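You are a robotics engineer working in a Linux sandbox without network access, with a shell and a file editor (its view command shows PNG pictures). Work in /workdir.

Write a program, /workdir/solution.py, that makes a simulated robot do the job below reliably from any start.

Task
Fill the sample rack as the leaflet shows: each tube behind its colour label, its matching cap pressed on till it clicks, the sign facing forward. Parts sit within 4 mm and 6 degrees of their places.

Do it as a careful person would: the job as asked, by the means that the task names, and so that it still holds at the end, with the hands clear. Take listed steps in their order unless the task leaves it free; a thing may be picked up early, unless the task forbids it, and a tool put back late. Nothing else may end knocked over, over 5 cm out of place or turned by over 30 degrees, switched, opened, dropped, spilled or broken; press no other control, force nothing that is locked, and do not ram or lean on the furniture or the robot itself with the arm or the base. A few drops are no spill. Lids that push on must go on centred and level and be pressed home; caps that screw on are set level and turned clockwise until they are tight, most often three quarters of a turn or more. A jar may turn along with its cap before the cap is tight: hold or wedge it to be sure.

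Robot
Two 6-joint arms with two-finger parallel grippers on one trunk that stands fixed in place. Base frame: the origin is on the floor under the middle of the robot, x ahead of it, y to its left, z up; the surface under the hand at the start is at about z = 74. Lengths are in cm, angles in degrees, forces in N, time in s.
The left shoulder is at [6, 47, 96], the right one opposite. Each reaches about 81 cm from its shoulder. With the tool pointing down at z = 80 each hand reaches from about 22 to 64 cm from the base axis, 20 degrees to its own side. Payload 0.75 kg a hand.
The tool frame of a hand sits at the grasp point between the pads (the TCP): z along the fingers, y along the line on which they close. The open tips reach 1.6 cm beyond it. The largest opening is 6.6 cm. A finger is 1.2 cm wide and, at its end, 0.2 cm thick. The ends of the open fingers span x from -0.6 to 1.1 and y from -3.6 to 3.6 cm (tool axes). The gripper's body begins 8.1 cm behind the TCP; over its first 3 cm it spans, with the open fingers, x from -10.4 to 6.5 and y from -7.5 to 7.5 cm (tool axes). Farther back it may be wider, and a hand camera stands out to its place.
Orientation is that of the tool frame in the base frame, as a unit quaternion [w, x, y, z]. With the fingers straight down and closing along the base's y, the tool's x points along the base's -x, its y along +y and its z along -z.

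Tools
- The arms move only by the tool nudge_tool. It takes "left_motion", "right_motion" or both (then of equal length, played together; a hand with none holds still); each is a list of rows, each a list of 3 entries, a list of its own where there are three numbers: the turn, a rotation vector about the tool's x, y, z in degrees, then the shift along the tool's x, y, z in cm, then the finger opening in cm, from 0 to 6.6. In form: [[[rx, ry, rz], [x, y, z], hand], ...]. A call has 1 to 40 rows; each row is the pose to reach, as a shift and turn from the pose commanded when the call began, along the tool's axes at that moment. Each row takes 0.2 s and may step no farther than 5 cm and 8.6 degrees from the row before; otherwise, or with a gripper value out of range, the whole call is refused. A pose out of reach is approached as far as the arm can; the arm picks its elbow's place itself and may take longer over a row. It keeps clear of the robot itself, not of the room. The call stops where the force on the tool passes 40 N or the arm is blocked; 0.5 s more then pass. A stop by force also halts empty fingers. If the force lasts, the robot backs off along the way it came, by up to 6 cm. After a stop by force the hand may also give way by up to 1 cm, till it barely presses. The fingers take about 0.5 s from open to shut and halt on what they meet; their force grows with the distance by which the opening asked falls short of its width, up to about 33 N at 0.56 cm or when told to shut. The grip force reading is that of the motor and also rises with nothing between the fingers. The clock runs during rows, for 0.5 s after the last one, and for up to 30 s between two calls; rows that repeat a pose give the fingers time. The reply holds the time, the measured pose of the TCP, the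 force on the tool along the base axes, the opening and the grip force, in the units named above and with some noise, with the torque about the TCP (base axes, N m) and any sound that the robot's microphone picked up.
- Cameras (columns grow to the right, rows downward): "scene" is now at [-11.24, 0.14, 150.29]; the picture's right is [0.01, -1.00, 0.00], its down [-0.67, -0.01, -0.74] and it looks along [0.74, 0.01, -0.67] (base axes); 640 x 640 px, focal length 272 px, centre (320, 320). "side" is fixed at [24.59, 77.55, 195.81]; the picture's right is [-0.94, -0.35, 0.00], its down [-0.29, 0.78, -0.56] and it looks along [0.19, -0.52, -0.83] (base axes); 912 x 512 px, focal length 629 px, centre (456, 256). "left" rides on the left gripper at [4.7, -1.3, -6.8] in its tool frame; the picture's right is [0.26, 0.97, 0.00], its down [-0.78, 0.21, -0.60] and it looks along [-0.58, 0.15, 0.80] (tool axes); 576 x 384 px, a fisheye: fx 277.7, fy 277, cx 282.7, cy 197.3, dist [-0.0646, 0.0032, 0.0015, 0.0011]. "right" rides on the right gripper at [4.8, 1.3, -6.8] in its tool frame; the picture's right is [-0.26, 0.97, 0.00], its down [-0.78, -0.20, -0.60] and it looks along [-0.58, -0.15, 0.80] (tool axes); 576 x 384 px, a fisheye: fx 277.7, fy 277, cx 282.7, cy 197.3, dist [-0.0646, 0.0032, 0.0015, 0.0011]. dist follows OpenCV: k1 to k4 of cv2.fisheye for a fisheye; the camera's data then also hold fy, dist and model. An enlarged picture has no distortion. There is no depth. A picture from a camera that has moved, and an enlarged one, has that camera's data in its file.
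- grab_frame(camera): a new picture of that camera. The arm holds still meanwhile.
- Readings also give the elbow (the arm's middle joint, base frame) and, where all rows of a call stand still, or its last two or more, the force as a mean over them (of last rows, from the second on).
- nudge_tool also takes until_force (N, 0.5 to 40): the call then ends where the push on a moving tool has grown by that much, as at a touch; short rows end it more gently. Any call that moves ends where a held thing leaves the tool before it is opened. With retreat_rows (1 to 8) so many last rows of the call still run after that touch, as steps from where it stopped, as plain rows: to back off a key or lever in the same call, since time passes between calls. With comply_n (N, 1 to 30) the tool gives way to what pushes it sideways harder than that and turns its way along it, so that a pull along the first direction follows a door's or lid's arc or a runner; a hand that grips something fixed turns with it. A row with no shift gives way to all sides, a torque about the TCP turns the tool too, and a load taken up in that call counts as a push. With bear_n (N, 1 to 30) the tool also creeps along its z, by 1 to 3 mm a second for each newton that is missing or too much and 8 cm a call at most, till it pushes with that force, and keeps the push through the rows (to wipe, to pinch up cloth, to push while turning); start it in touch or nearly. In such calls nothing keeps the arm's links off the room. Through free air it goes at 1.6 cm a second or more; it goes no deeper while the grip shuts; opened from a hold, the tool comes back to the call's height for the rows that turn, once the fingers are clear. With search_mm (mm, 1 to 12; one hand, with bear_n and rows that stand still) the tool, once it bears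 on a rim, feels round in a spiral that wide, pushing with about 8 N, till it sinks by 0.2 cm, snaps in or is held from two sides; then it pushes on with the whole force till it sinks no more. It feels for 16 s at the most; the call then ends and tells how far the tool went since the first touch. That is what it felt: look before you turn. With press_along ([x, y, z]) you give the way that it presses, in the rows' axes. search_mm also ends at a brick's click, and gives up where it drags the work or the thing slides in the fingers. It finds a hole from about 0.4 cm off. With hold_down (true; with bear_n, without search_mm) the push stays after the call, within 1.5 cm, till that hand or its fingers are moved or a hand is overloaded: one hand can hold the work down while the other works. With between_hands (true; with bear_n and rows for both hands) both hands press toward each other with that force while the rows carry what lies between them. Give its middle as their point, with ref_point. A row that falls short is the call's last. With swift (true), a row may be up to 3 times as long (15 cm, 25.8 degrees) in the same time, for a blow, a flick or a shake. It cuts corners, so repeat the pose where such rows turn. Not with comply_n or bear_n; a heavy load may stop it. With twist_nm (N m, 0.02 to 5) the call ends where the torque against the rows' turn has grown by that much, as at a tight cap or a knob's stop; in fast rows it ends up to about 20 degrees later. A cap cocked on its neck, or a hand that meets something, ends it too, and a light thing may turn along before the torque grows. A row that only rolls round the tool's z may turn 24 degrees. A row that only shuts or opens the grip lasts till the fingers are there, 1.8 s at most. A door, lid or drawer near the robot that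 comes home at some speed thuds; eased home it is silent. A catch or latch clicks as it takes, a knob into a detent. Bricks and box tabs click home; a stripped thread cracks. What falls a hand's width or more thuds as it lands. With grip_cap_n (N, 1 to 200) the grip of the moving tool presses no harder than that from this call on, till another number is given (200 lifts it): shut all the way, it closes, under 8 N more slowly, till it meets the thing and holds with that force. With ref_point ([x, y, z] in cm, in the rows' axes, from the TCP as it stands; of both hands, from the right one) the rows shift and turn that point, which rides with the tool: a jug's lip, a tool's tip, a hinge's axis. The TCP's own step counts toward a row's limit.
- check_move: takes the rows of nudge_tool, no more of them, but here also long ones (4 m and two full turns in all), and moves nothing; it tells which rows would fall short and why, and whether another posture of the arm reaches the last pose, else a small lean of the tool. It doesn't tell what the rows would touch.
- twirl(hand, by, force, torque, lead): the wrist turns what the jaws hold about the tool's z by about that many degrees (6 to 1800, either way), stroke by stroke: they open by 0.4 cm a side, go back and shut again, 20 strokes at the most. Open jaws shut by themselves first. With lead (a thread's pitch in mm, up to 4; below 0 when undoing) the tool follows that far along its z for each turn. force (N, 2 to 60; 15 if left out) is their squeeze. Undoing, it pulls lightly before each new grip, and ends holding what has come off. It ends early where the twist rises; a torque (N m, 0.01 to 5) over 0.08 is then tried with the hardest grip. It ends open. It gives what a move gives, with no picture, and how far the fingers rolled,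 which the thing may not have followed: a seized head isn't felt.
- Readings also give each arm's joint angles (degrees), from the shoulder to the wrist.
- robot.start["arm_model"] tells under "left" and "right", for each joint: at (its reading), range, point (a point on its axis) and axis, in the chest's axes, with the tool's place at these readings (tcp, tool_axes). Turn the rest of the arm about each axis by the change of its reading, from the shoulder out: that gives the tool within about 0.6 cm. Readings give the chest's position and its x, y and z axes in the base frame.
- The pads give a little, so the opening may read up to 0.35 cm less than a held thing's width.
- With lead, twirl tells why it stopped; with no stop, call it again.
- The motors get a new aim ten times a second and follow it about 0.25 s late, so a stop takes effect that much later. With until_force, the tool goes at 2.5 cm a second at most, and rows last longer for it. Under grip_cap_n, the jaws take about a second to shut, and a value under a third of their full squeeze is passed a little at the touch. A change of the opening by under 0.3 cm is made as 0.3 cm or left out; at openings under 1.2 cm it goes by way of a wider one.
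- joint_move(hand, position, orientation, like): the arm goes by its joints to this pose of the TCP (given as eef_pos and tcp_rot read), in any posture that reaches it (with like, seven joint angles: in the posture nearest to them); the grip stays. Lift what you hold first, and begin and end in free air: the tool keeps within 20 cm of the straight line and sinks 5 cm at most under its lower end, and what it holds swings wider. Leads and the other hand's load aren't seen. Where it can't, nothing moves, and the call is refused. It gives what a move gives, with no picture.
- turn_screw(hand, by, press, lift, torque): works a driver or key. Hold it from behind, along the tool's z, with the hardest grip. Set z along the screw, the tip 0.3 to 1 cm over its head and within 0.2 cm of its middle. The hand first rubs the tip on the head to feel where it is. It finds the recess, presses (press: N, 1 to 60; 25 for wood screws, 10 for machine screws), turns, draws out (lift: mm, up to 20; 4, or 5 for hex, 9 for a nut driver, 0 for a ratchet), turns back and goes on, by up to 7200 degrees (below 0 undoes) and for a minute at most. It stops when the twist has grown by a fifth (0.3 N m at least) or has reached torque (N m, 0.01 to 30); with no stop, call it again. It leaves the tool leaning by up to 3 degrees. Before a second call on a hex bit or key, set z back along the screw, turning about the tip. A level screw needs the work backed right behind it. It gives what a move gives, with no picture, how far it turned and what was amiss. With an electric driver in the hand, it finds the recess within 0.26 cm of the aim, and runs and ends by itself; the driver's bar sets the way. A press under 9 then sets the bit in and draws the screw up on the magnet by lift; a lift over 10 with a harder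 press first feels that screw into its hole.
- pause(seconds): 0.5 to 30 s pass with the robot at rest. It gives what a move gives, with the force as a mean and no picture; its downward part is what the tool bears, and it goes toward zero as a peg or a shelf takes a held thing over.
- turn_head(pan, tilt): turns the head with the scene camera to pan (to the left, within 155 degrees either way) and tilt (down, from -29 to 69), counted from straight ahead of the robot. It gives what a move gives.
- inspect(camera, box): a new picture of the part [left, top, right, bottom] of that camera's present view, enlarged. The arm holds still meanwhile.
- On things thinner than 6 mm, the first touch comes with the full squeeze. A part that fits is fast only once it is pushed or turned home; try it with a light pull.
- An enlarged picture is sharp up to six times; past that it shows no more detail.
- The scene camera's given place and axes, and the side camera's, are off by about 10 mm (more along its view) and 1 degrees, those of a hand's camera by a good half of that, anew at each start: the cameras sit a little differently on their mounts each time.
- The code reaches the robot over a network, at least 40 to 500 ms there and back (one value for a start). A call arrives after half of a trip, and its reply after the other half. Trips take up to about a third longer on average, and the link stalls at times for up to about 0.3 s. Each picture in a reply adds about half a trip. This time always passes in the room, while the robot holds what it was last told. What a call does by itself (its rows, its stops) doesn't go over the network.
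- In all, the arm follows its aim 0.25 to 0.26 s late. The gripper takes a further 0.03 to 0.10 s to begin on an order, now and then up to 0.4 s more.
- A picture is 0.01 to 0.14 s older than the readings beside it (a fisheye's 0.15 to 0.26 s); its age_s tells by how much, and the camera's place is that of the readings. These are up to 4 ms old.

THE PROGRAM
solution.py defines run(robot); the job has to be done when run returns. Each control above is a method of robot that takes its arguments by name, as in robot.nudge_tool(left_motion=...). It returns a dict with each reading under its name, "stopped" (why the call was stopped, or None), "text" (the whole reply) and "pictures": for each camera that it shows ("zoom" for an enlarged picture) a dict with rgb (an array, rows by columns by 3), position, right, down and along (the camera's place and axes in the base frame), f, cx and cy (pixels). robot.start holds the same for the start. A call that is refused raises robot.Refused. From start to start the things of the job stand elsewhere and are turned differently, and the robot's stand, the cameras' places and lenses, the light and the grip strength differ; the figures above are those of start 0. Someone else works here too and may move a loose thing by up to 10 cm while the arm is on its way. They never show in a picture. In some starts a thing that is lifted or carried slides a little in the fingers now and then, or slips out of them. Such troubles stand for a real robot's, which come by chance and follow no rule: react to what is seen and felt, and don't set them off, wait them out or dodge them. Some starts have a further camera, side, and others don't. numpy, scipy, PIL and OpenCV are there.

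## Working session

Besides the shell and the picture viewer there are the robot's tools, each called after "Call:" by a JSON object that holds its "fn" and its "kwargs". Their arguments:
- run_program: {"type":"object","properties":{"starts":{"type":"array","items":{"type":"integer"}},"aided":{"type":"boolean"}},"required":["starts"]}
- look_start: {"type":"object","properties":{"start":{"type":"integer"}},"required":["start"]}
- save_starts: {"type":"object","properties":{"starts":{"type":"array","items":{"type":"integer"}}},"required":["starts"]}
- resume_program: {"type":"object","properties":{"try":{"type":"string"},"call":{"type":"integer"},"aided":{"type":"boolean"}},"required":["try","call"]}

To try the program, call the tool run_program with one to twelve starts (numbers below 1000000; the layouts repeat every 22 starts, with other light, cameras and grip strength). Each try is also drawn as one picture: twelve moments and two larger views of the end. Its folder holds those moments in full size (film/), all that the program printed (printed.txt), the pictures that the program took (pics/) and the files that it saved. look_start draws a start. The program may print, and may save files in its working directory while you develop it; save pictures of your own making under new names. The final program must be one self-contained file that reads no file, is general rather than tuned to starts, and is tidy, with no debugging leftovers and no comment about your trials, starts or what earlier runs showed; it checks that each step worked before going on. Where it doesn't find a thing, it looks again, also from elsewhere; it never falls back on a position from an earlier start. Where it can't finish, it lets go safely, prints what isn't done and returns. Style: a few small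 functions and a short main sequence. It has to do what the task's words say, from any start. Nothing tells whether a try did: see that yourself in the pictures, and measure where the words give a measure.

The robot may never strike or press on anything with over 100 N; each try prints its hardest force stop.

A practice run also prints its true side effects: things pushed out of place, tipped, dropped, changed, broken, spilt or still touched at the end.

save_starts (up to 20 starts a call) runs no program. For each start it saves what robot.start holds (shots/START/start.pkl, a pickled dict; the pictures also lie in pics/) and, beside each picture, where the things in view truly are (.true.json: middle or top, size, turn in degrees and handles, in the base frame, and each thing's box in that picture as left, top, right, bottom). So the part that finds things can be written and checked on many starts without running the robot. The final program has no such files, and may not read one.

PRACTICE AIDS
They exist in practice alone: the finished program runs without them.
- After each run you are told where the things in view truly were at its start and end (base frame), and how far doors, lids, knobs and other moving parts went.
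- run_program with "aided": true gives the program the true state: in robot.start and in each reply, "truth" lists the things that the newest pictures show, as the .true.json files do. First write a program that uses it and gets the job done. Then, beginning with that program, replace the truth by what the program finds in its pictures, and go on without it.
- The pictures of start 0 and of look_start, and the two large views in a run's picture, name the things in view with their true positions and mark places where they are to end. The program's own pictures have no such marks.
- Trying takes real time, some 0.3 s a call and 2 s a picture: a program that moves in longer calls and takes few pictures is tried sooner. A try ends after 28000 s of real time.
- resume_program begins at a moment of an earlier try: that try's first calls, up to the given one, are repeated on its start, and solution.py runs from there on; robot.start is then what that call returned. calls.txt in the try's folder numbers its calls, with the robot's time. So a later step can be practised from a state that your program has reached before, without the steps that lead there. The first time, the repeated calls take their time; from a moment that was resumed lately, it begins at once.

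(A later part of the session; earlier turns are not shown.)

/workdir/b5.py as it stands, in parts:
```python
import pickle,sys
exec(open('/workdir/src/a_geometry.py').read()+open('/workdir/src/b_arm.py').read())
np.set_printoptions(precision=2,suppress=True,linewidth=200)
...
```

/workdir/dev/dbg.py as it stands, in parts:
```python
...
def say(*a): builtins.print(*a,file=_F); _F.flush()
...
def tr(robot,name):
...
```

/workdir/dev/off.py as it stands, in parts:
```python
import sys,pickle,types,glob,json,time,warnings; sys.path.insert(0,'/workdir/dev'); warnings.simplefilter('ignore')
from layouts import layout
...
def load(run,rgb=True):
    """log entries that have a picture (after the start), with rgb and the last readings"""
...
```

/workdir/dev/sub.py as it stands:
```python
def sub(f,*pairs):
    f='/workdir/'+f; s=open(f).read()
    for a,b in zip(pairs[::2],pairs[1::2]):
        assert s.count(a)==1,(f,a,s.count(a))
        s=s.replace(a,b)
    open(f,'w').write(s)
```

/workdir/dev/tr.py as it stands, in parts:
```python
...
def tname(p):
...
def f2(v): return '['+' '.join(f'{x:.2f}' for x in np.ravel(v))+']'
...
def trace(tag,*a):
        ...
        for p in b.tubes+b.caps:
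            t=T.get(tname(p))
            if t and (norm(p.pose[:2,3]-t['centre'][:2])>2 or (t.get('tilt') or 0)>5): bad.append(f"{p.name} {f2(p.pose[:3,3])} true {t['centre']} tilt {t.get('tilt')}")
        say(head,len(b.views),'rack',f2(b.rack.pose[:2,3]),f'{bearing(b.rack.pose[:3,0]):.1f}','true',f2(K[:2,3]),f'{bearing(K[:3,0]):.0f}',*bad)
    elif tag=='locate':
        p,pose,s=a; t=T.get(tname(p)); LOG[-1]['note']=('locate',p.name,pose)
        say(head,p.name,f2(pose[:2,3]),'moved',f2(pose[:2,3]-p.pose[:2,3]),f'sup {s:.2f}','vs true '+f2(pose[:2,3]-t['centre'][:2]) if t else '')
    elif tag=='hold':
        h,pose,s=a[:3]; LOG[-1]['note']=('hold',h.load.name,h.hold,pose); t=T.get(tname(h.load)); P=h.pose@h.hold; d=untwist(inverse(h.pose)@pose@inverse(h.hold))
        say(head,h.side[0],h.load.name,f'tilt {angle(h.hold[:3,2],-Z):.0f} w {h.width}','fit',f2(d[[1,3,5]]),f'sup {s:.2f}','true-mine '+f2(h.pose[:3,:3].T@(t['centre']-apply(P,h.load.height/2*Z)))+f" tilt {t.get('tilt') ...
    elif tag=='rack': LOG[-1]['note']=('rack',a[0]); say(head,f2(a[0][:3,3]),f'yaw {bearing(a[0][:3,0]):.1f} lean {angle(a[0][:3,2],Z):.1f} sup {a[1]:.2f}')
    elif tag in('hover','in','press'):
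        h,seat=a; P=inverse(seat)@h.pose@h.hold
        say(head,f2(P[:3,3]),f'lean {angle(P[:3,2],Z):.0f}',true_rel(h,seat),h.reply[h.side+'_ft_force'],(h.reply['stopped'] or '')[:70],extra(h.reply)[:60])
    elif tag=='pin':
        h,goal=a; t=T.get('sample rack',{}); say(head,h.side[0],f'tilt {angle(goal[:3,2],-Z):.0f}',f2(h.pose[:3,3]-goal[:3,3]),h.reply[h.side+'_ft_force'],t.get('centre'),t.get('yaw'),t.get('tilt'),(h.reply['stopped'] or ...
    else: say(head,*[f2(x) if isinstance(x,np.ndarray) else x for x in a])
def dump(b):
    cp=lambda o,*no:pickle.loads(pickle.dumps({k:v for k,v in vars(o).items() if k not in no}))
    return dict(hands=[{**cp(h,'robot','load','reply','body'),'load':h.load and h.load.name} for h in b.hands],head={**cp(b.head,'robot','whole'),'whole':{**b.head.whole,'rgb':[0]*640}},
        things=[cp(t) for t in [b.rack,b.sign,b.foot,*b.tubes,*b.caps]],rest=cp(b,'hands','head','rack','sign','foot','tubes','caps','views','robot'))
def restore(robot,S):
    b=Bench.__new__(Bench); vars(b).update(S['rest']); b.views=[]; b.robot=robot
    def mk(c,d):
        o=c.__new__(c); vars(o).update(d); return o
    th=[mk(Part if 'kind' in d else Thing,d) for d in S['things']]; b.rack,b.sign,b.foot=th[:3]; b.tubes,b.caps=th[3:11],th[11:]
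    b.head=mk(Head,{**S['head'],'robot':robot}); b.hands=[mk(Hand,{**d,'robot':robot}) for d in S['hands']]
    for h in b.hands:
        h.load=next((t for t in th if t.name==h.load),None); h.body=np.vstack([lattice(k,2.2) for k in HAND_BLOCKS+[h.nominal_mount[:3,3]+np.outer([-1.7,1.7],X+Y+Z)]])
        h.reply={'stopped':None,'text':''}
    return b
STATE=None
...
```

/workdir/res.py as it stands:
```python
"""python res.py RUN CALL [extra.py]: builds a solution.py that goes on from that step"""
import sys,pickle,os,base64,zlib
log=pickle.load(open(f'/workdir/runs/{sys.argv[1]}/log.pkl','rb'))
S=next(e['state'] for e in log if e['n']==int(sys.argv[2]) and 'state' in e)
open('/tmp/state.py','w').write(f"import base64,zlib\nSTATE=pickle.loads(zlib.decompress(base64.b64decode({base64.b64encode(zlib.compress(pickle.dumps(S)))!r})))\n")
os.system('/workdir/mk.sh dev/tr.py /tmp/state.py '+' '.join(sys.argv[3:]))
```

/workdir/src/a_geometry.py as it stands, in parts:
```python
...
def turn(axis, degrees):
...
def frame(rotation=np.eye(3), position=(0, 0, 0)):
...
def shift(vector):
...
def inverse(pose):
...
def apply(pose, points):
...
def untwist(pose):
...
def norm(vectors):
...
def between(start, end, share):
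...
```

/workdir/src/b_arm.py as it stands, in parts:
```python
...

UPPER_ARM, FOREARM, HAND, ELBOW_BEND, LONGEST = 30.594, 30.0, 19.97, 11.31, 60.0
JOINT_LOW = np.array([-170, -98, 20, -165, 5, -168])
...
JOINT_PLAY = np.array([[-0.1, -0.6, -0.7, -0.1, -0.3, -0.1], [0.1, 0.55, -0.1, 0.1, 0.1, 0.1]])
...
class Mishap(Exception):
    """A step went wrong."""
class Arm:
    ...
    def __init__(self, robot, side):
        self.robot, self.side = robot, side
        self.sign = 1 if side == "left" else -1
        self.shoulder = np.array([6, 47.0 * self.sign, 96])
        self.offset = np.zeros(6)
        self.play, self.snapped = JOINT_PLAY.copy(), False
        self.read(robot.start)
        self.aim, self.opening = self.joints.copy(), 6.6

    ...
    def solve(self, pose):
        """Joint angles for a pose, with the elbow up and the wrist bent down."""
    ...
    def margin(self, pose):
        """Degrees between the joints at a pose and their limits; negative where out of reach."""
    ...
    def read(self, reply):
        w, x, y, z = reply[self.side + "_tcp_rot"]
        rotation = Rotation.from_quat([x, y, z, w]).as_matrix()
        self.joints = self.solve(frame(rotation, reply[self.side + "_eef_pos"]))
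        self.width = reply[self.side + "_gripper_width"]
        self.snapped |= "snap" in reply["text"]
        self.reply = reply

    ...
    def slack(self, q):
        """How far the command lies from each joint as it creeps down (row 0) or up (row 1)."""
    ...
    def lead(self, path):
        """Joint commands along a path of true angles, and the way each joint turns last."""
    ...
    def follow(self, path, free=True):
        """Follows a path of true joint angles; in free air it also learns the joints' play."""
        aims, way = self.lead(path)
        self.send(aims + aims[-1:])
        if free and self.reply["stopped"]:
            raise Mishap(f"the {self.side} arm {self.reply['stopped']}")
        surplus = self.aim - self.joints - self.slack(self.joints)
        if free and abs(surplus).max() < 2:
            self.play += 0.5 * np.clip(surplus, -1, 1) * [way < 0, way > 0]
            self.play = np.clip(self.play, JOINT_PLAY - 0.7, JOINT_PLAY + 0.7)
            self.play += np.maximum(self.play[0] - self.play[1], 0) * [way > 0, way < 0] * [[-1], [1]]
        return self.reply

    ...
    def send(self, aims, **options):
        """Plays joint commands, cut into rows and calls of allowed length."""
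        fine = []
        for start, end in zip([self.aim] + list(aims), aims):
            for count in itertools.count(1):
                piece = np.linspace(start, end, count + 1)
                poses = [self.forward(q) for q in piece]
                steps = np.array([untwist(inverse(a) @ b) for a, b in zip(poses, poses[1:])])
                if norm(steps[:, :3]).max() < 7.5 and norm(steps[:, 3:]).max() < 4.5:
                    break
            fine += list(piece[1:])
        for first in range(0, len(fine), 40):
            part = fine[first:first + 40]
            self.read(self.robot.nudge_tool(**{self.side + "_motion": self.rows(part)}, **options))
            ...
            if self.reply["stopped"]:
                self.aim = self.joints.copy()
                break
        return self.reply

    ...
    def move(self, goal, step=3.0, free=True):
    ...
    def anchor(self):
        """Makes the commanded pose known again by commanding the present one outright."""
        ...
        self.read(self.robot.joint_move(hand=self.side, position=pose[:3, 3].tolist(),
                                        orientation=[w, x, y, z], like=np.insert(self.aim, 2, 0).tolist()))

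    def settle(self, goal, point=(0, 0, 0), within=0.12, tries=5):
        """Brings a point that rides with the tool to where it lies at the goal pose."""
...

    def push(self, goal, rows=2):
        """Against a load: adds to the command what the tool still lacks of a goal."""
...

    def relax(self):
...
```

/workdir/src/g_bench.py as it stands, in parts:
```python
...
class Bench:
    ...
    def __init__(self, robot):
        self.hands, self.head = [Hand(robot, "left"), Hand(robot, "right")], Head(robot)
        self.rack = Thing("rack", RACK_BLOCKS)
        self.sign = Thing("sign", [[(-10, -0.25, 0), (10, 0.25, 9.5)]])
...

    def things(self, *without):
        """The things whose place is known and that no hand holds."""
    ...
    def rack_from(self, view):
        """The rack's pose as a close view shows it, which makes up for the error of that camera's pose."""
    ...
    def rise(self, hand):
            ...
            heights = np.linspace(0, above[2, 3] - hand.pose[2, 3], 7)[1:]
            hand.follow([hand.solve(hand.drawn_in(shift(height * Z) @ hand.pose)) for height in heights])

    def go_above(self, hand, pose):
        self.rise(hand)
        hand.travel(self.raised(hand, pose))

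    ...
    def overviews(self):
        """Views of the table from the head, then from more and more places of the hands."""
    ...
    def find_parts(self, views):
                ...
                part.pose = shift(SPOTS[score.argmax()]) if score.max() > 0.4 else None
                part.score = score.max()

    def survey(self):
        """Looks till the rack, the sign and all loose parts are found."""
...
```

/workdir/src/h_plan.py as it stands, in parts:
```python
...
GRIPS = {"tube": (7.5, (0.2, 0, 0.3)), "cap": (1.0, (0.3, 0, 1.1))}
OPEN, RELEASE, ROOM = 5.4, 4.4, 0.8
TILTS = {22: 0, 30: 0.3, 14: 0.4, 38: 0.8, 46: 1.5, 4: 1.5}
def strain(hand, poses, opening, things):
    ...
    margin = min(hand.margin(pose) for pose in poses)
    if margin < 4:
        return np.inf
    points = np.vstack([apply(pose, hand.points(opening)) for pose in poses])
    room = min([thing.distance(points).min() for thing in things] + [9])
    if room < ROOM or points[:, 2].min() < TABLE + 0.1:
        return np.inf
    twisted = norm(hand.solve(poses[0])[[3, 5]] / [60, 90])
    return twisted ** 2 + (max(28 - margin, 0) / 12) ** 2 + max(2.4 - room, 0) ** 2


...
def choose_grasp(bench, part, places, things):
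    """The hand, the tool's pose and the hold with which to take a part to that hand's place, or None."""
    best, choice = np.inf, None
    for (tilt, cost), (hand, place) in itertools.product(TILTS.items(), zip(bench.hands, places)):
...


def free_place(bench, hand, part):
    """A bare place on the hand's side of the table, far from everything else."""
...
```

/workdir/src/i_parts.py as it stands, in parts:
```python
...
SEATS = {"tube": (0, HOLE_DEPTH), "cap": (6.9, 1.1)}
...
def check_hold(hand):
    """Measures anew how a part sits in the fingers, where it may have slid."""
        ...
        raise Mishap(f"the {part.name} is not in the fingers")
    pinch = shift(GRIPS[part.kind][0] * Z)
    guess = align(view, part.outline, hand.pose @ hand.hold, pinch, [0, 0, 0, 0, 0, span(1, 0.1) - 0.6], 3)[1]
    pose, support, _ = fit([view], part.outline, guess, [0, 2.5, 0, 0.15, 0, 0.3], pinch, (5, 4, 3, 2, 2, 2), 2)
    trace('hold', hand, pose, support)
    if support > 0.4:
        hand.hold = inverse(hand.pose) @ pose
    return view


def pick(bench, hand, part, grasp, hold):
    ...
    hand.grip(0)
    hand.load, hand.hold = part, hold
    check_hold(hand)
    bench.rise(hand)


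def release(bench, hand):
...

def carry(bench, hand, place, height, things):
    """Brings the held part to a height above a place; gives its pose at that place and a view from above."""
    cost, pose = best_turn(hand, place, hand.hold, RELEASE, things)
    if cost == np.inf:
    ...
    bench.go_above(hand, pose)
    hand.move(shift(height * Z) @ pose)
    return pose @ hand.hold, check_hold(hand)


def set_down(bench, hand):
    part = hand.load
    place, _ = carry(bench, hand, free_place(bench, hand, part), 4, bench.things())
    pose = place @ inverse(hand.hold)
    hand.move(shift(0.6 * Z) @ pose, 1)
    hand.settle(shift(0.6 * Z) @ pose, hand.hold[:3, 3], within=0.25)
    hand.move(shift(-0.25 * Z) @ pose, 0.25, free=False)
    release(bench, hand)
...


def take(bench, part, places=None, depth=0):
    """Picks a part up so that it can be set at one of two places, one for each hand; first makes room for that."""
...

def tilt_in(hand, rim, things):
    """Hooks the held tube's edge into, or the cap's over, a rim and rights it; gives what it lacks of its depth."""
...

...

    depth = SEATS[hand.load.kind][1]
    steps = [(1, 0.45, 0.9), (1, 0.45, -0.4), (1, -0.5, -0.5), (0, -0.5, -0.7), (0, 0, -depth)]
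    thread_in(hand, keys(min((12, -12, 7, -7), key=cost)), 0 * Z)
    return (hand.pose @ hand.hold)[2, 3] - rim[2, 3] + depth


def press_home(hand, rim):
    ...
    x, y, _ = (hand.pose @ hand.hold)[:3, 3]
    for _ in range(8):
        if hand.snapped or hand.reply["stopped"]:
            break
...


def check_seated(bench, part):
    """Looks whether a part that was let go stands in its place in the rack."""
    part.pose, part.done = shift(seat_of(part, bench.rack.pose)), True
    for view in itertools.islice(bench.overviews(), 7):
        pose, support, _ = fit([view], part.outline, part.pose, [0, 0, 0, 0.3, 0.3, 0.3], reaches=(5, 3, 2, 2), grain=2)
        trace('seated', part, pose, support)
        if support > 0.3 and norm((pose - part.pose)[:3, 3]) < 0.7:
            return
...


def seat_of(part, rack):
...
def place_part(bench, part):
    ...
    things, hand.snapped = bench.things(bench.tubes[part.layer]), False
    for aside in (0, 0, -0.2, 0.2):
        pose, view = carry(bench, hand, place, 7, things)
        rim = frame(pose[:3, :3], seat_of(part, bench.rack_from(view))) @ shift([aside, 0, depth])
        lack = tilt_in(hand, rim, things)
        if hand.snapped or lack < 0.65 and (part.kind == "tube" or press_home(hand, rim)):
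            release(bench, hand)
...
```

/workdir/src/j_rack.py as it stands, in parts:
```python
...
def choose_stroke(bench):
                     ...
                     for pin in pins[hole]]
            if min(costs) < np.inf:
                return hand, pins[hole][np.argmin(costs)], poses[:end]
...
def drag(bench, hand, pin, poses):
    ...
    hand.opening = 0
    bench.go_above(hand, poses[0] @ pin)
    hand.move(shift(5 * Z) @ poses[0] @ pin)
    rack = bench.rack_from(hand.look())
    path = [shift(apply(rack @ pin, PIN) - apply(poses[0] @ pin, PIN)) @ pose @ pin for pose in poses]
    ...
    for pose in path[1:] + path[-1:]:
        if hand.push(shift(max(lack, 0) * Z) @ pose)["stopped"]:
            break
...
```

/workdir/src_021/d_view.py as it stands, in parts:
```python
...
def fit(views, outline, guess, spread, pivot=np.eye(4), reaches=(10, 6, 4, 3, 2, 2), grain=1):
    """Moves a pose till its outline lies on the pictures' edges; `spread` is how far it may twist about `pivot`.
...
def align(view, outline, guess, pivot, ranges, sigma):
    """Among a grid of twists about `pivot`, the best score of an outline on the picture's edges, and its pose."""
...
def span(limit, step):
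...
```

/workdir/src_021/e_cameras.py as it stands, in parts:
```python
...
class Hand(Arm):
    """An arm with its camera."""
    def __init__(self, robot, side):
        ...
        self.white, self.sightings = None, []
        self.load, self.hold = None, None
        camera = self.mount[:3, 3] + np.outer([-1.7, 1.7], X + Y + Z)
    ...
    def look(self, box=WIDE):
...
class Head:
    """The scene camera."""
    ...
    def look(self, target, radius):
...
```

```bash
cd /workdir; grep -n ' pin \|!!' runs/022_start16/out.txt | sed -n 1,36p | cut -c1-150; grep -n ' pin \|!!' runs/022_start0/out.txt | sed -n 1,32p | cut -c1-170
```

```text
16:!! #101 the yellow cap is not where it was
20:#120 pin r tilt 16 [0.09 -0.04 -0.08] [1.6, 1.4, 3.1] [55.0, -5.9, 79.9] 5.0 0 
21:#121 pin r tilt 16 [0.33 -0.68 -0.20] [-0.6, -7.9, 7.0] [55.0, -5.9, 79.9] 5.0 0 
22:#122 pin r tilt 16 [0.51 -0.89 -0.17] [-4.1, -17.4, 6.0] [54.9, -5.5, 79.9] 4.0 0 
23:#123 pin r tilt 16 [0.13 -0.04 0.07] [-1.0, -16.1, 9.6] [54.5, -4.7, 79.9] 0.0 0 
24:#124 pin r tilt 16 [0.15 -0.04 0.17] [-0.3, -14.2, 9.1] [54.3, -4.2, 79.9] -2.0 0 
25:#125 pin r tilt 16 [0.39 -0.11 0.30] [0.3, -15.8, 3.6] [53.8, -3.4, 79.9] -6.0 0 
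26:#126 pin r tilt 16 [0.32 -0.13 0.35] [3.8, -17.1, 9.9] [53.0, -2.6, 79.9] -10.0 0 
27:#127 pin r tilt 16 [-0.28 0.48 0.29] [1.7, -17.4, 10.4] [51.5, -1.5, 79.9] -16.0 0 
28:#128 pin r tilt 16 [0.16 -0.04 0.29] [2.2, -18.7, 12.0] [51.0, -0.8, 79.9] -18.0 0 
29:#129 pin r tilt 16 [0.21 0.09 0.27] [3.0, -18.8, 15.0] [50.0, 0.2, 79.9] -22.0 0 
30:#130 pin r tilt 16 [0.73 -0.60 0.28] [2.5, -25.1, 19.5] [49.5, 0.8, 79.9] -24.0 0 
31:#131 pin r tilt 16 [-0.24 0.45 0.22] [5.9, -19.1, 17.4] [47.3, 2.4, 79.9] -29.0 0 
32:#132 pin r tilt 16 [0.02 0.03 0.20] [4.5, -22.4, 19.7] [46.5, 3.2, 79.9] -32.0 0 
33:#133 pin r tilt 16 [0.02 0.04 0.20] [3.9, -23.7, 20.1] [46.5, 3.2, 79.9] -32.0 0 
41:#164 pin r tilt 24 [-0.07 0.07 -0.04] [-10.4, -10.9, 3.8] [46.5, 3.2, 79.9] -32.0 0 
42:#165 pin r tilt 24 [0.58 0.50 -0.05] [17.2, 17.8, 0.7] [46.4, 3.1, 79.9] -32.0 0 
43:#166 pin r tilt 24 [0.02 0.14 0.10] [15.9, 16.5, -0.5] [45.8, 2.4, 79.9] -36.0 0 
44:#167 pin r tilt 24 [-0.06 0.18 0.20] [15.7, 17.2, 0.3] [45.4, 1.9, 79.9] -38.0 0 
45:#168 pin r tilt 24 [-0.01 0.25 0.27] [15.7, 19.7, 1.1] [45.1, 1.5, 79.9] -40.0 0 
46:#169 pin r tilt 24 [-0.03 0.25 0.37] [12.9, 17.5, 1.4] [44.4, 0.3, 79.9] -44.0 0 
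47:#170 pin r tilt 24 [0.06 0.23 0.43] [12.8, 20.0, 4.0] [43.7, -0.9, 79.9] -48.0 0 
48:#171 pin r tilt 24 [0.18 0.19 0.47] [14.3, 20.8, 5.4] [43.1, -2.2, 79.9] -52.0 0 
49:#172 pin r tilt 24 [0.37 0.22 0.51] [14.4, 21.2, 9.2] [42.4, -3.5, 79.9] -55.0 0 
50:#173 pin r tilt 24 [0.22 0.14 0.54] [16.4, 22.2, 11.8] [41.5, -5.0, 79.9] -60.0 0 
51:#174 pin r tilt 24 [0.30 0.32 0.55] [16.0, 24.3, 14.6] [40.8, -6.2, 79.9] -63.0 0 
52:#175 pin r tilt 24 [0.32 0.46 0.56] [19.0, 26.0, 20.5] [40.0, -7.6, 79.9] -66.0 0 
55:#187 pin l tilt 8 [-0.00 0.00 0.11] [0.5, -1.9, 3.5] [39.9, -7.8, 79.9] -66.0 0 
56:#188 pin l tilt 8 [-0.32 -0.60 -0.33] [8.1, -19.7, 1.1] [39.9, -7.8, 79.9] -66.0 0 
57:#189 pin l tilt 8 [-0.32 -0.21 -0.26] [7.1, -21.2, -1.9] [39.6, -6.9, 79.9] -69.0 0 
58:#190 pin l tilt 8 [-0.20 0.04 -0.14] [6.6, -20.8, -3.6] [39.5, -6.1, 79.9] -72.0 0 
59:#191 pin l tilt 8 [-0.11 0.22 0.03] [7.0, -21.5, -3.7] [39.4, -5.4, 79.9] -74.0 0 
60:#192 pin l tilt 8 [-0.05 -0.14 0.26] [8.1, -19.9, -4.5] [39.3, -4.3, 79.9] -77.0 0 
61:#193 pin l tilt 8 [-0.06 -0.22 0.38] [7.1, -20.4, -2.8] [39.0, -2.9, 79.9] -81.0 0 
62:#194 pin l tilt 8 [-0.10 -0.39 0.44] [5.3, -20.4, -0.4] [38.8, -1.5, 79.9] -84.0 0 
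63:#195 pin l tilt 8 [0.07 -0.09 0.48] [5.4, -20.4, 2.2] [38.5, 0.4, 79.9] -88.0 0 
30:!! #163 the rack is not where it was
34:#178 pin l tilt 16 [-0.04 -0.13 0.07] [2.0, -2.6, 4.1] [53.0, 10.8, 79.9] -90.0 0 
35:#179 pin l tilt 16 [0.86 0.37 -0.05] [16.4, -13.2, 5.8] [53.0, 10.8, 79.9] -90.0 0 
36:#180 pin l tilt 16 [1.33 0.94 -0.01] [23.4, -12.2, 1.4] [52.7, 10.8, 79.9] -91.0 0 
37:#181 pin l tilt 16 [0.90 1.16 0.05] [24.9, -7.9, 4.1] [51.8, 10.4, 79.9] -93.0 0 
38:#182 pin l tilt 16 [1.76 1.60 0.07] [26.9, 2.2, 6.6] [51.8, 10.4, 79.9] -93.0 0 
41:#199 pin l tilt 16 [0.26 -1.02 1.62] [1.9, -2.3, 4.4] [51.5, 10.3, 79.9] -93.0 0 
42:!! #199 the fingers missed the rack's hole
46:#218 pin l tilt 16 [0.12 -1.05 1.56] [2.1, -2.9, 5.1] [51.5, 10.3, 79.9] -93.0 0 
47:!! #218 the fingers missed the rack's hole
51:#237 pin l tilt 16 [0.09 -0.96 1.53] [-8.3, 6.7, 4.0] [51.5, 10.3, 79.9] -93.0 0 
52:!! #237 the fingers missed the rack's hole
56:#256 pin l tilt 16 [0.13 -0.96 1.46] [2.1, -2.6, 4.9] [51.5, 10.3, 79.9] -93.0 0 
57:!! #256 the fingers missed the rack's hole
61:#275 pin l tilt 16 [0.07 -0.93 1.53] [-6.9, 5.5, 6.7] [51.5, 10.3, 79.9] -93.0 0 
62:!! #275 the fingers missed the rack's hole
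63:!! #280 Not finished: gave up after repeated mishaps
```

```bash
cd /workdir; cp -r src src_022; cat > /tmp/ed.py <<'E'
import sys; sys.path.insert(0,'/workdir/dev')
from sub import sub
sub('src/b_arm.py',
'30.594, 30.0, 19.97, 11.31, 60.0','30.58, 30.0, 19.97, 11.22, 60.0',
'self.play, self.snapped = JOINT_PLAY.copy(), False','self.play, self.snapped, self.adrift = JOINT_PLAY.copy(), False, True',
'''        w, x, y, z = reply[self.side + "_tcp_rot"]
        rotation = Rotation.from_quat([x, y, z, w]).as_matrix()
        self.joints = self.solve(frame(rotation, reply[self.side + "_eef_pos"]))
''','''        self.joints = np.delete(reply[self.side + "_joint angles"], 2)
''',
'''        if free and abs(surplus).max() < 2:
''','''        self.adrift |= free and abs(surplus).max() > 2
        if free and not self.adrift:
''',
'''                self.aim = self.joints.copy()
                break''','''                self.aim, self.adrift = self.joints + self.slack(self.joints).mean(0), True
                break''',
'''like=np.insert(self.aim, 2, 0).tolist()))
''','''like=np.insert(self.aim, 2, 0).tolist()))
        self.adrift = False
''',
'''    def push(self, goal, rows=2):''','''    def softness(self):
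        """How much farther than at short reach the command must lie beyond a touch to press as hard."""
        return max(norm((self.pose[:3, 3] - self.shoulder)[:2]) / 42, 1) ** 2

    def push(self, goal, rows=2):''')
sub('src/g_bench.py',
'''for height in heights])

''','''for height in heights])
        if hand.adrift:
            hand.anchor()

''',
'''        self.hands, self.head = [Hand(robot, "left"), Hand(robot, "right")], Head(robot)
''','''        self.robot, self.hands, self.head = robot, [Hand(robot, "left"), Hand(robot, "right")], Head(robot)
''',
'''                part.score = score.max()
''','')
sub('src/e_cameras.py','self.load, self.hold = None, None','self.load, self.hold, self.first_hold = None, None, None')
sub('src/h_plan.py',
'OPEN, RELEASE, ROOM = 5.4, 4.4, 0.8','OPEN, RELEASE, TIGHT = 5.4, 4.4, 100',
'''    if margin < 4:
''','''    if margin < 1.5:
''',
'''    if room < ROOM or points''','''    if room < 0.2 or points''',
'''    twisted = norm(hand.solve(poses[0])[[3, 5]] / [60, 90])
    return twisted ** 2 + (max(28 - margin, 0) / 12) ** 2 + max(2.4 - room, 0) ** 2
''','''    twisted, tight = norm(hand.solve(poses[0])[[3, 5]] / [60, 90]), margin < 4 or room < 0.8
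    return twisted ** 2 + (max(28 - margin, 0) / 12) ** 2 + max(2.4 - room, 0) ** 2 + TIGHT * tight
''',
'best, choice = np.inf, None','best, choice = TIGHT, None')
sub('src/j_rack.py',
'if min(costs) < np.inf:','if min(costs) < TIGHT:',
'''    bench.go_above(hand, poses[0] @ pin)
''','''    bench.go_above(hand, poses[0] @ pin)
    bench.rack_from(hand.look())
''',
'''        if hand.push(shift(max(lack, 0) * Z) @ pose)["stopped"]:''','''        if hand.push(shift(np.clip(hand.pose[2, 3] - pose[2, 3], 0, 0.7) * Z) @ pose)["stopped"]:''')
sub('src/i_parts.py',
'''    pinch = shift(GRIPS[part.kind][0] * Z)
    guess = align(view, part.outline, hand.pose @ hand.hold, pinch, [0, 0, 0, 0, 0, span(1, 0.1) - 0.6], 3)[1]
    pose, support, _ = fit([view], part.outline, guess, [0, 2.5, 0, 0.15, 0, 0.3], pinch, (5, 4, 3, 2, 2, 2), 2)
    trace('hold', hand, pose, support)
    if support > 0.4:
        hand.hold = inverse(hand.pose) @ pose
    return view
''','''    pinch, first = shift(GRIPS[part.kind][0] * Z), hand.pose @ hand.first_hold
    unmoved = align(view, part.outline, first, pinch, [0, span(1, 1), 0, 0, 0, span(0.1, 0.1)], 3)[0]
    score, guess = align(view, part.outline, first, pinch, [0, span(8, 2), 0, 0, 0, span(1.3, 0.1) - 0.9], 3)
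    pose, support, _ = fit([view], part.outline, guess, [0, 2.5, 0, 0.15, 0, 0.3], pinch, (5, 4, 3, 2, 2, 2), 2)
    moved = support > 0.4 and (part.kind == "cap" or score > unmoved + 4.5)
    hand.hold = inverse(hand.pose) @ pose if moved else hand.first_hold
    trace('hold', hand, pose, support, score - unmoved)
    return view
''',
'''    hand.load, hand.hold = part, hold
''','''    hand.load, hand.first_hold = part, hold
''',
'''def carry(bench, hand, place, height, things):
    """Brings the held part to a height above a place; gives its pose at that place and a view from above."""
''','''def carry(bench, hand, place, things):
    """Brings the held part high above a place; gives its pose at that place and a view from above."""
''',
'''    hand.move(shift(height * Z) @ pose)
''','',
'''    place, _ = carry(bench, hand, free_place(bench, hand, part), 4, bench.things())
    pose = place @ inverse(hand.hold)
    hand.move(shift(0.6 * Z) @ pose, 1)
''','''    place, _ = carry(bench, hand, free_place(bench, hand, part), bench.things())
    pose = place @ inverse(hand.hold)
    hand.move(shift(3 * Z) @ pose)
    hand.move(shift(0.6 * Z) @ pose, 1)
''',
'''shift(-0.25 * Z) @ pose, 0.25''','''shift(-0.4 * hand.softness() * Z) @ pose, 0.25''',
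'''def tilt_in(hand, rim, things):''','''def tilt_in(hand, rim, things, firm):''',
'''    steps = [(1, 0.45, 0.9), (1, 0.45, -0.4), (1, -0.5, -0.5), (0, -0.5, -0.7), (0, 0, -depth)]
''','''    pull, down = -0.5 * firm ** 0.5, -0.5 * firm
    steps = [(1, 0.45, 0.9), (1, 0.45, down), (1, pull, down), (0, pull, down - 0.2), (0, 0, down + 0.2 - depth)]
''',
'''    for _ in range(8):
        if hand.snapped or hand.reply["stopped"]:''','''    for _ in range(12):
        if hand.snapped or hand.reply["stopped"] or hand.reply[hand.side + "_ft_force"][2] > 30:''',
'''    for view in itertools.islice(bench.overviews(), 7):''','''    for view in itertools.islice(bench.overviews(), 5):''',
'support > 0.3 and norm','support > 0.5 and norm',
'''    for aside in (0, 0, -0.2, 0.2):
        pose, view = carry(bench, hand, place, 7, things)
        rim = frame(pose[:3, :3], seat_of(part, bench.rack_from(view))) @ shift([aside, 0, depth])
        lack = tilt_in(hand, rim, things)
''','''    for aside, firm in ((0, 1), (-0.2, 1.3), (0.2, 1.3)):
        pose, view = carry(bench, hand, place, things)
        bench.rack_from(view)
        hand.move(shift(7 * Z) @ pose @ inverse(hand.hold))
        rim = frame(pose[:3, :3], seat_of(part, bench.rack_from(check_hold(hand)))) @ shift([aside, 0, depth])
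        if norm((hand.hold - hand.first_hold)[:3, 3]) > 1.6:
            raise Mishap(f"the {part.name} has slid in the fingers")
        lack = tilt_in(hand, rim, things, firm * hand.softness())
''')
sub('dev/tr.py',"P=h.pose@h.hold; d=untwist(inverse(h.pose)@pose@inverse(h.hold))","P=h.pose@h.hold; k=shift(GRIPS[h.load.kind][0]*Z); d=untwist(inverse(h.pose@h.first_hold@k)@pose@k)",
"f'sup {s:.2f}','true-mine '","f'sup {s:.2f} gain {a[3]:.1f}','true-mine '",
"f2(h.pose[:3,:3].T@(t['centre']-apply(P,h.load.height/2*Z)))","f2(P[:3,:3].T@(t['centre']-apply(P,h.load.height/2*Z)))",
"        h.reply={'stopped':None,'text':''}","        h.reply={'stopped':None,'text':''}; h.adrift=True; h.first_hold=getattr(h,'first_hold',None)",
"'heard'" if 0 else "cp(b,'hands','head','rack','sign','foot','tubes','caps','views','robot')","cp(b,'hands','head','rack','sign','foot','tubes','caps','views','robot')")
E
python /tmp/ed.py; cat > dev/e_cap.py <<'E'
def resumed(robot):
  bench=restore(robot,STATE); bench.survey()
  for name in ('black cap','red cap'):
    part=next(p for p in bench.caps if p.name==name)
    place, depth = shift(seat_of(part, bench.rack.pose)), SEATS[part.kind][1]
    hand = take(bench, part, [place] * 2); things=bench.things(bench.tubes[part.layer]); hand.snapped=False
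    for lean in (12,-12):
        pose, view = carry(bench, hand, place, things); hand.move(shift(7 * Z) @ pose @ inverse(hand.hold)); rack=bench.rack_from(check_hold(hand))
        for aside in (0,-0.3,0.3,0,-0.15,0.15):
            rim = frame(pose[:3, :3], seat_of(part, rack)) @ shift([aside, 0, depth])
            side = np.sign(lean) * (1 if hand.load.kind == "tube" else -1); firm=hand.softness()
            pull, down = -0.5 * firm ** 0.5, -0.5 * firm
            steps = [(1, 0.45, 0.9), (1, 0.45, down), (1, pull, down), (0, pull, down - 0.2), (0, 0, down - 0.3)]
            keys=[rim @ frame(turn(X, share * lean), [0, side * y, z]) for share, y, z in steps]
            tool=inverse(hand.hold)
            hand.move(shift(1.5 * Z) @ keys[0] @ tool); hand.move(keys[0] @ tool, 1); hand.settle(keys[0] @ tool, hand.hold[:3,3])
            rel=lambda:f2((inverse(rim)@hand.pose@hand.hold)[:3,3]*[1,side,1])
            out=[rel()]
            for start, end in zip(keys, keys[1:]):
                change = untwist(inverse(start) @ end)
                count = int(max(norm(change[:3]) / 2, norm(change[3:]) / 0.25)) + 1
                out.append([hand.solve(between(start, end, (i + 1) / count) @ tool) for i in range(count)])
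            aims,way=hand.lead(sum(out[1:],[])); hand.send(aims[:1]); aims=aims[1:]
            for k in range(1,5):
                n=len(out[k]); hand.send(aims[:n]+aims[n-1:n]); aims=aims[n:]; out[k]=rel()
            z=(inverse(rim)@hand.pose@hand.hold)[2,3]; T=robot.truth
            say(f'{firm:.1f}',lean,aside,'OK  ' if z<-0.35 else 'MISS',*out,T['sample rack']['centre'][:2],T[tname(part)]['tilt'],T[tname(bench.tubes[part.layer])]['tilt'],hand.reply[hand.side+'_ft_force'][2])
            if hand.snapped: break
            hand.relax(); hand.move(shift(2.5*Z)@hand.pose,0.5,free=False)
        say('play',f2((hand.play-JOINT_PLAY)[0]),f2((hand.play-JOINT_PLAY)[1]))
        if hand.snapped: break
    if hand.snapped: say('snapped'); release(bench,hand); check_seated(bench,part)
    else: set_down(bench,hand)
    bench.survey()
E
python res.py 022_start16 600 dev/e_cap.py
```

```text
(no output)
```

Call:
{"fn": "resume_program", "kwargs": {"try": "022_start16", "call": 600, "aided": true}}

```text
start 16: the program ran to its end; ended at 1682 s after 356 calls; force stops 0; side effects: none; picture: runs/027_start16/film.png
truly, at the start (base frame, cm): sample rack middle [55.0, -5.9, 79.9], turned 5.0 degrees; black button tube middle [51.1, 41.9, 78.8], turned 155.0 degrees; red button tube middle [59.2, -23.5, 78.8], turned -122.0 degrees; blue button tube middle [37.6, 19.1, 78.8], turned 133.0 degrees; yellow button tube middle [62.1, -29.4, 78.8], turned -95.0 degrees; green button tube middle [55.8, 30.7, 78.8], turned -114.0 degrees; pink button tube middle [63.9, -37.9, 78.8], turned -80.0 degrees; orange button tube middle [44.4, 13.7, 78.8], turned -92.0 degrees; purple button tube middle [64.6, -22.2, 78.8], turned -104.0 degrees; header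 sign middle [75.6, 18.1, 79.2], turned -103.0 degrees; black tube cap middle [51.8, -26.4, 75.0], turned 95.0 degrees; red tube cap middle [55.2, 20.0, 75.0], turned 28.0 degrees; blue tube cap middle [32.6, -28.8, 75.0], turned 152.0 degrees; yellow tube cap middle [56.1, 8.8, 75.0], turned -127.0 degrees; green tube cap middle [33.0, -12.2, 75.0], turned 56.0 degrees; pink tube cap middle [36.7, 24.3, 75.0], turned -88.0 degrees
truly, at the end (base frame, cm): sample rack middle [37.5, -0.6, 79.9], turned -89.0 degrees; black button tube middle [32.8, 10.8, 79.8], turned 147.0 degrees; red button tube middle [33.0, 4.3, 79.8], turned -77.0 degrees; blue button tube middle [33.1, -2.3, 79.8], turned 171.0 degrees; yellow button tube middle [33.2, -8.8, 79.8], turned -85.0 degrees; green button tube middle [39.4, 7.5, 83.0], turned -103.0 degrees; pink button tube middle [39.4, 1.1, 83.0], turned -62.0 degrees; orange button tube middle [39.5, -5.4, 83.0], turned -153.0 degrees; purple button tube middle [39.7, -12.0, 83.0], turned -114.0 degrees; header sign middle [75.6, 18.1, 79.2], turned -103.0 degrees; black tube cap middle [46.0, -32.0, 75.0], turned 125.0 degrees; red tube cap middle [38.7, 29.3, 75.0], turned -36.0 degrees; blue tube cap middle [32.6, -28.8, 75.0], turned 152.0 degrees; yellow tube cap middle [63.7, 11.2, 75.0], turned -144.0 degrees; green tube cap middle [39.4, 7.5, 87.6], turned 150.0 degrees; pink tube cap middle [39.4, 1.1, 87.6], turned -152.0 degrees
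```

```bash
cd /workdir; grep -v 'locate\|survey' runs/027_start16/out.txt | cut -c1-170
```

```text
#14 hold r black cap tilt 26 w 2.99 fit [4.07 0.03 0.06] sup 0.69 gain 0.1 true-mine [-0.18 -0.12 -0.01] tilt 0 vs 4
#17 hold r black cap tilt 24 w 2.99 fit [2.12 0.02 0.05] sup 0.76 gain 0.0 true-mine [-0.01 -0.17 0.19] tilt 4 vs 2
#19 hold r black cap tilt 22 w 2.99 fit [0.25 0.04 0.04] sup 0.91 gain -0.0 true-mine [-0.08 -0.19 0.25] tilt 2 vs 2
#19 rack [37.47 -0.50 73.88] yaw -89.3 lean 0.4 sup 0.85
2.3 12 0 OK   [0.05 0.43 1.04] [0.35 0.41 -0.18] [0.32 -0.51 -0.15] [0.40 -0.62 -0.09] [0.15 -0.09 -0.46] [37.5, -0.6] 3 2 0.2
2.3 12 -0.3 OK   [-0.02 0.43 0.77] [0.28 0.23 -0.27] [0.28 -0.52 -0.41] [0.23 -0.73 -0.54] [0.17 0.10 -0.95] [37.5, -0.6] 3 1 1.5
2.3 12 0.3 MISS [0.02 0.54 0.90] [0.28 0.28 -0.10] [0.34 -0.43 -0.06] [0.37 -0.53 -0.07] [0.31 -0.33 -0.09] [37.5, -0.6] 5 5 6.7
2.3 12 0 MISS [-0.02 0.42 0.66] [0.27 0.41 -0.29] [0.30 -0.64 -0.20] [0.35 -0.65 -0.14] [0.35 -0.41 -0.17] [37.5, -0.6] 6 5 6.1
2.3 12 -0.15 OK   [0.06 0.47 1.00] [0.34 0.50 -0.34] [0.30 -0.74 -0.21] [0.22 -0.83 -0.59] [0.26 0.09 -0.91] [37.5, -0.6] 6 1 1.5
2.3 12 0.15 MISS [-0.03 0.55 0.98] [0.34 0.37 -0.20] [0.28 -0.51 -0.19] [0.32 -0.57 -0.18] [0.37 -0.42 -0.10] [37.5, -0.6] 6 6 5.4
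play [-0.03 0.67 -0.40 0.07 -0.09 -0.31] [0.10 -0.13 0.16 0.18 0.34 0.25]
#86 hold r black cap tilt 29 w 2.99 fit [7.25 0.16 0.01] sup 0.85 gain 0.1 true-mine [-0.22 -0.20 0.21] tilt 7 vs 7
#88 hold r black cap tilt 27 w 2.99 fit [5.16 0.17 0.00] sup 0.88 gain 0.0 true-mine [-0.18 -0.23 0.30] tilt 1 vs 1
#88 rack [37.43 -0.48 73.90] yaw -89.2 lean 0.3 sup 0.91
2.3 -12 0 MISS [-0.10 0.42 0.79] [0.27 0.67 -0.14] [0.10 -0.20 -0.05] [0.13 -0.16 -0.05] [0.36 0.24 0.03] [37.5, -0.6] 1 4 7.6
2.3 -12 -0.3 MISS [-0.16 0.32 0.73] [0.27 0.62 -0.03] [0.27 -0.11 0.08] [0.31 -0.15 0.01] [0.33 0.12 -0.02] [37.5, -0.6] 1 4 7.1
2.3 -12 0.3 MISS [-0.02 0.49 0.92] [0.35 0.53 -0.32] [0.16 -0.25 -0.28] [0.32 -0.55 -0.15] [0.38 0.05 -0.06] [37.5, -0.6] 5 3 4.3
2.3 -12 0 MISS [-0.17 0.42 0.55] [0.42 0.55 -0.13] [0.22 -0.44 -0.14] [0.36 -0.36 -0.01] [0.46 0.19 0.06] [37.5, -0.6] 5 3 6.0
2.3 -12 -0.15 MISS [-0.10 0.45 0.94] [0.43 0.50 -0.00] [0.20 -0.24 0.11] [0.29 -0.22 0.01] [0.35 0.15 -0.02] [37.5, -0.6] 5 3 6.0
2.3 -12 0.15 MISS [0.01 0.52 0.89] [0.37 0.42 -0.29] [0.21 -0.51 -0.33] [0.36 -0.56 -0.14] [0.23 0.12 -0.22] [37.5, -0.6] 5 0 6.7
play [-0.03 0.67 -0.03 0.02 -0.09 -0.31] [0.04 -0.25 0.16 0.18 0.14 0.09]
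#167 hold r black cap tilt 32 w 2.99 fit [9.71 0.09 0.08] sup 0.82 gain 0.5 true-mine [-0.31 0.09 0.05] tilt 6 vs 5
#187 hold l red cap tilt 18 w 3.06 fit [-3.60 0.07 -0.07] sup 0.94 gain 0.0 true-mine [0.11 -0.18 0.16] tilt 0 vs 4
#191 hold l red cap tilt 24 w 3.06 fit [2.32 0.09 -0.07] sup 0.97 gain -0.0 true-mine [-0.12 -0.17 0.09] tilt 4 vs 6
#193 hold l red cap tilt 14 w 3.06 fit [-8.22 0.09 -0.12] sup 0.91 gain 0.0 true-mine [-0.07 -0.08 0.22] tilt 2 vs 11
#193 rack [37.70 -0.45 73.92] yaw -89.0 lean 0.3 sup 0.86
1.4 12 0 OK   [0.04 0.48 0.88] [0.21 0.63 -0.02] [0.48 -0.71 -0.35] [0.27 -0.79 -0.90] [0.08 0.16 -0.59] [37.5, -0.6] 1 1 -0.2
1.5 12 -0.3 OK   [-0.08 0.39 0.89] [0.10 0.58 -0.15] [0.40 -0.76 -0.41] [0.34 -0.74 -0.90] [0.12 0.07 -0.71] [37.5, -0.6] 1 1 -0.5
1.5 12 0.3 MISS [0.07 0.43 1.00] [-0.01 0.67 -0.13] [0.27 -0.53 -0.15] [0.41 -0.54 -0.13] [0.43 0.20 -0.07] [37.5, -0.6] 5 4 4.2
1.5 12 0 OK   [0.01 0.43 1.05] [0.19 0.61 -0.10] [0.43 -0.76 -0.41] [0.23 -0.75 -0.68] [0.15 0.21 -0.61] [37.5, -0.6] 6 1 0.0
1.5 12 -0.15 OK   [0.01 0.43 0.95] [0.23 0.58 -0.10] [0.35 -0.71 -0.48] [0.28 -0.72 -0.77] [0.00 0.17 -0.70] [37.5, -0.6] 4 1 -0.6
1.4 12 0.15 OK   [-0.05 0.47 1.13] [0.34 0.38 -0.16] [0.36 -0.60 -0.30] [0.49 -0.65 -0.27] [0.09 0.18 -0.44] [37.5, -0.6] 11 0 2.2
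play [-0.45 0.34 -0.43 -0.26 0.14 -0.11] [0.08 -0.33 0.01 -0.19 0.18 0.15]
#270 hold l red cap tilt 25 w 3.06 fit [2.85 0.08 -0.04] sup 0.97 gain -0.0 true-mine [-0.00 -0.14 0.12] tilt 12 vs 11
#272 hold l red cap tilt 20 w 3.06 fit [-1.55 0.03 -0.05] sup 0.94 gain 0.0 true-mine [0.06 -0.17 0.12] tilt 1 vs 4
#272 rack [37.68 -0.44 73.93] yaw -88.9 lean 0.2 sup 0.89
1.4 -12 0 MISS [-0.06 0.50 0.97] [0.16 0.30 -0.12] [0.30 -0.58 -0.13] [0.33 -0.63 -0.13] [0.42 0.07 -0.11] [37.5, -0.6] 5 2 2.8
1.5 -12 -0.3 OK   [-0.01 0.46 1.04] [0.24 0.27 -0.17] [0.25 -0.62 -0.39] [0.29 -0.60 -0.45] [0.21 0.24 -0.92] [37.5, -0.6] 6 1 -2.5
1.4 -12 0.3 MISS [-0.03 0.49 0.84] [0.37 0.69 -0.21] [0.43 -0.32 -0.12] [0.46 -0.62 -0.15] [0.54 -0.02 -0.14] [37.5, -0.6] 12 3 1.9
1.5 -12 0 OK   [-0.02 0.42 1.00] [0.06 0.41 -0.22] [0.30 -0.65 -0.29] [0.32 -0.65 -0.39] [0.36 0.19 -0.57] [37.5, -0.6] 13 2 -0.5
1.5 -12 -0.15 OK   [0.27 0.75 1.13] [0.37 0.28 0.11] [0.23 -0.61 -0.38] [0.32 -0.60 -0.51] [0.32 0.32 -0.79] [37.5, -0.6] 9 1 -1.3
1.4 -12 0.15 MISS [-0.09 0.52 0.87] [0.06 0.26 -0.28] [0.28 -0.58 -0.16] [0.28 -0.59 -0.26] [0.43 -0.06 -0.28] [37.5, -0.6] 10 3 1.3
play [-0.45 0.34 -0.43 -0.26 0.14 -0.11] [0.08 -0.33 0.01 -0.19 0.18 0.15]
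#346 hold l red cap tilt 29 w 3.06 fit [7.22 0.05 -0.06] sup 0.92 gain 0.1 true-mine [0.25 -0.04 0.17] tilt 11 vs 9
```

```bash
cd /workdir; cat > /tmp/ed.py <<'E'
import sys; sys.path.insert(0,'/workdir/dev')
from sub import sub
sub('src/i_parts.py',
'''    unmoved = align(view, part.outline, first, pinch, [0, span(1, 1), 0, 0, 0, span(0.1, 0.1)], 3)[0]
    score, guess = align(view, part.outline, first, pinch, [0, span(8, 2), 0, 0, 0, span(1.3, 0.1) - 0.9], 3)
''','''    turns = span(8, 1) if part.kind == "tube" else 0
    unmoved = align(view, part.outline, first, pinch, [0, span(1, 1), 0, 0, 0, span(0.1, 0.1)], 3)[0]
    score, guess = align(view, part.outline, first, pinch, [0, turns, 0, 0, 0, span(1.3, 0.1) - 0.9], 3)
''')
E
python /tmp/ed.py; cat > dev/e_cap.py <<'E'
VARIANTS={
 'A12':(12,lambda f:[(1,.45,.9),(1,.45,-.3*f),(1,-1.3,-.4*f),(0,-1.1,-.5*f-.2),(0,0,-.5*f-.4)]),
 'B20':(20,lambda f:[(1,.55,1.1),(1,.55,.1-.1*f),(1,-1.2,-.2*f),(0,-1.0,-.5*f-.2),(0,0,-.5*f-.4)]),
 'C20':(20,lambda f:[(1,.55,1.1),(1,.55,-.3*f),(1,-1.3,-.4*f),(0,-1.1,-.5*f-.2),(0,0,-.5*f-.4)]),
}
def resumed(robot):
  bench=restore(robot,STATE); bench.survey()
  for name in ('black cap','red cap'):
    part=next(p for p in bench.caps if p.name==name); hand=None
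    place, depth = shift(seat_of(part, bench.rack.pose)), SEATS[part.kind][1]
    for sg,aside,(key,(lean,steps)) in itertools.product((1,-1),(-0.4,0.25),VARIANTS.items()):
        if hand is None: bench.survey(); hand = take(bench, part, [place] * 2)
        things=bench.things(bench.tubes[part.layer]); hand.snapped=False; lean*=sg
        pose, view = carry(bench, hand, place, things); hand.move(shift(7 * Z) @ pose @ inverse(hand.hold)); rack=bench.rack_from(check_hold(hand))
        seat = frame(pose[:3, :3], seat_of(part, rack)); rim=seat @ shift([aside, 0, depth])
        side = -np.sign(lean); firm=hand.softness()
        keys=[rim @ frame(turn(X, share * lean), [0, side * y, z]) for share, y, z in steps(firm)]
        tool=inverse(hand.hold)
        if hand.margin(keys[0]@tool)<1: say('R',key,lean,'no reach'); continue
        hand.move(shift(1.5 * Z) @ keys[0] @ tool); hand.move(keys[0] @ tool, 1); hand.settle(keys[0] @ tool, hand.hold[:3,3])
        rel=lambda:f2((inverse(rim)@hand.pose@hand.hold)[:3,3]*[1,side,1])
        out=[rel()]; tl=[]
        for start, end in zip(keys, keys[1:]):
            change = untwist(inverse(start) @ end)
            count = int(max(norm(change[:3]) / 2, norm(change[3:]) / 0.25)) + 1
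            out.append([hand.solve(between(start, end, (i + 1) / count) @ tool) for i in range(count)])
        aims,way=hand.lead(sum(out[1:],[])); hand.send(aims[:1]); aims=aims[1:]; T=robot.truth
        for k in range(1,5):
            n=len(out[k]); hand.send(aims[:n]+aims[n-1:n]); aims=aims[n:]; out[k]=rel(); tl.append(T[tname(bench.tubes[part.layer])]['tilt'])
        z=(inverse(rim)@hand.pose@hand.hold)[2,3]; tz=T[tname(part)]['centre'][2]-85.5; ok=tz<-.25
        say('R',key,lean,aside,'OK  ' if ok else 'MISS',f'{tz:.1f}',*out[1:],T['sample rack']['centre'][:2],T[tname(part)]['tilt'],tl,hand.reply[hand.side+'_ft_force'][2])
        if hand.snapped: say('snapped'); release(bench,hand); check_seated(bench,part); hand=None; break
        hand.relax()
        if ok and T[tname(part)]['tilt']<3: hand.move(shift(2.5*Z)@hand.pose,0.5,free=False)
        else: hand.move(shift(2.5*Z)@hand.pose,0.5,free=False); set_down(bench,hand); hand=None
    if hand: set_down(bench,hand)
E
python res.py 022_start16 600 dev/e_cap.py
```

```text
(no output)
```

Call:
{"fn": "resume_program", "kwargs": {"try": "022_start16", "call": 600, "aided": true}}

```text
start 16: the program ran to its end; ended at 2146 s after 639 calls; force stops 0; side effects: none; picture: runs/028_start16/film.png
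truly, at the start (base frame, cm): sample rack middle [55.0, -5.9, 79.9], turned 5.0 degrees; black button tube middle [51.1, 41.9, 78.8], turned 155.0 degrees; red button tube middle [59.2, -23.5, 78.8], turned -122.0 degrees; blue button tube middle [37.6, 19.1, 78.8], turned 133.0 degrees; yellow button tube middle [62.1, -29.4, 78.8], turned -95.0 degrees; green button tube middle [55.8, 30.7, 78.8], turned -114.0 degrees; pink button tube middle [63.9, -37.9, 78.8], turned -80.0 degrees; orange button tube middle [44.4, 13.7, 78.8], turned -92.0 degrees; purple button tube middle [64.6, -22.2, 78.8], turned -104.0 degrees; header sign middle [75.6, 18.1, 79.2], turned -103.0 degrees; black tube cap middle [51.8, -26.4, 75.0], turned 95.0 degrees; red tube cap middle [55.2, 20.0, 75.0], turned 28.0 degrees; blue tube cap middle [32.6, -28.8, 75.0], turned 152.0 degrees; yellow tube cap middle [56.1, 8.8, 75.0], turned -127.0 degrees; green tube cap middle [33.0, -12.2, 75.0], turned 56.0 degrees; pink tube cap middle [36.7, 24.3, 75.0], turned -88.0 degrees
truly, at the end (base frame, cm): sample rack middle [37.5, -0.6, 79.9], turned -89.0 degrees; black button tube middle [32.7, 10.8, 79.8], turned 171.0 degrees; red button tube middle [32.9, 4.3, 79.8], turned -77.0 degrees; blue button tube middle [33.1, -2.3, 79.8], turned 171.0 degrees; yellow button tube middle [33.2, -8.8, 79.8], turned -85.0 degrees; green button tube middle [39.4, 7.5, 83.0], turned -103.0 degrees; pink button tube middle [39.4, 1.1, 83.0], turned -62.0 degrees; orange button tube middle [39.5, -5.4, 83.0], turned -153.0 degrees; purple button tube middle [39.7, -12.0, 83.0], turned -114.0 degrees; header sign middle [75.6, 18.1, 79.2], turned -103.0 degrees; black tube cap middle [45.8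, -32.0, 75.0], turned 15.0 degrees; red tube cap middle [37.0, 30.9, 75.0], turned -45.0 degrees; blue tube cap middle [32.6, -28.8, 75.0], turned 152.0 degrees; yellow tube cap middle [63.7, 11.2, 75.0], turned -144.0 degrees; green tube cap middle [39.4, 7.5, 87.6], turned 150.0 degrees; pink tube cap middle [39.4, 1.1, 87.6], turned -152.0 degrees
```

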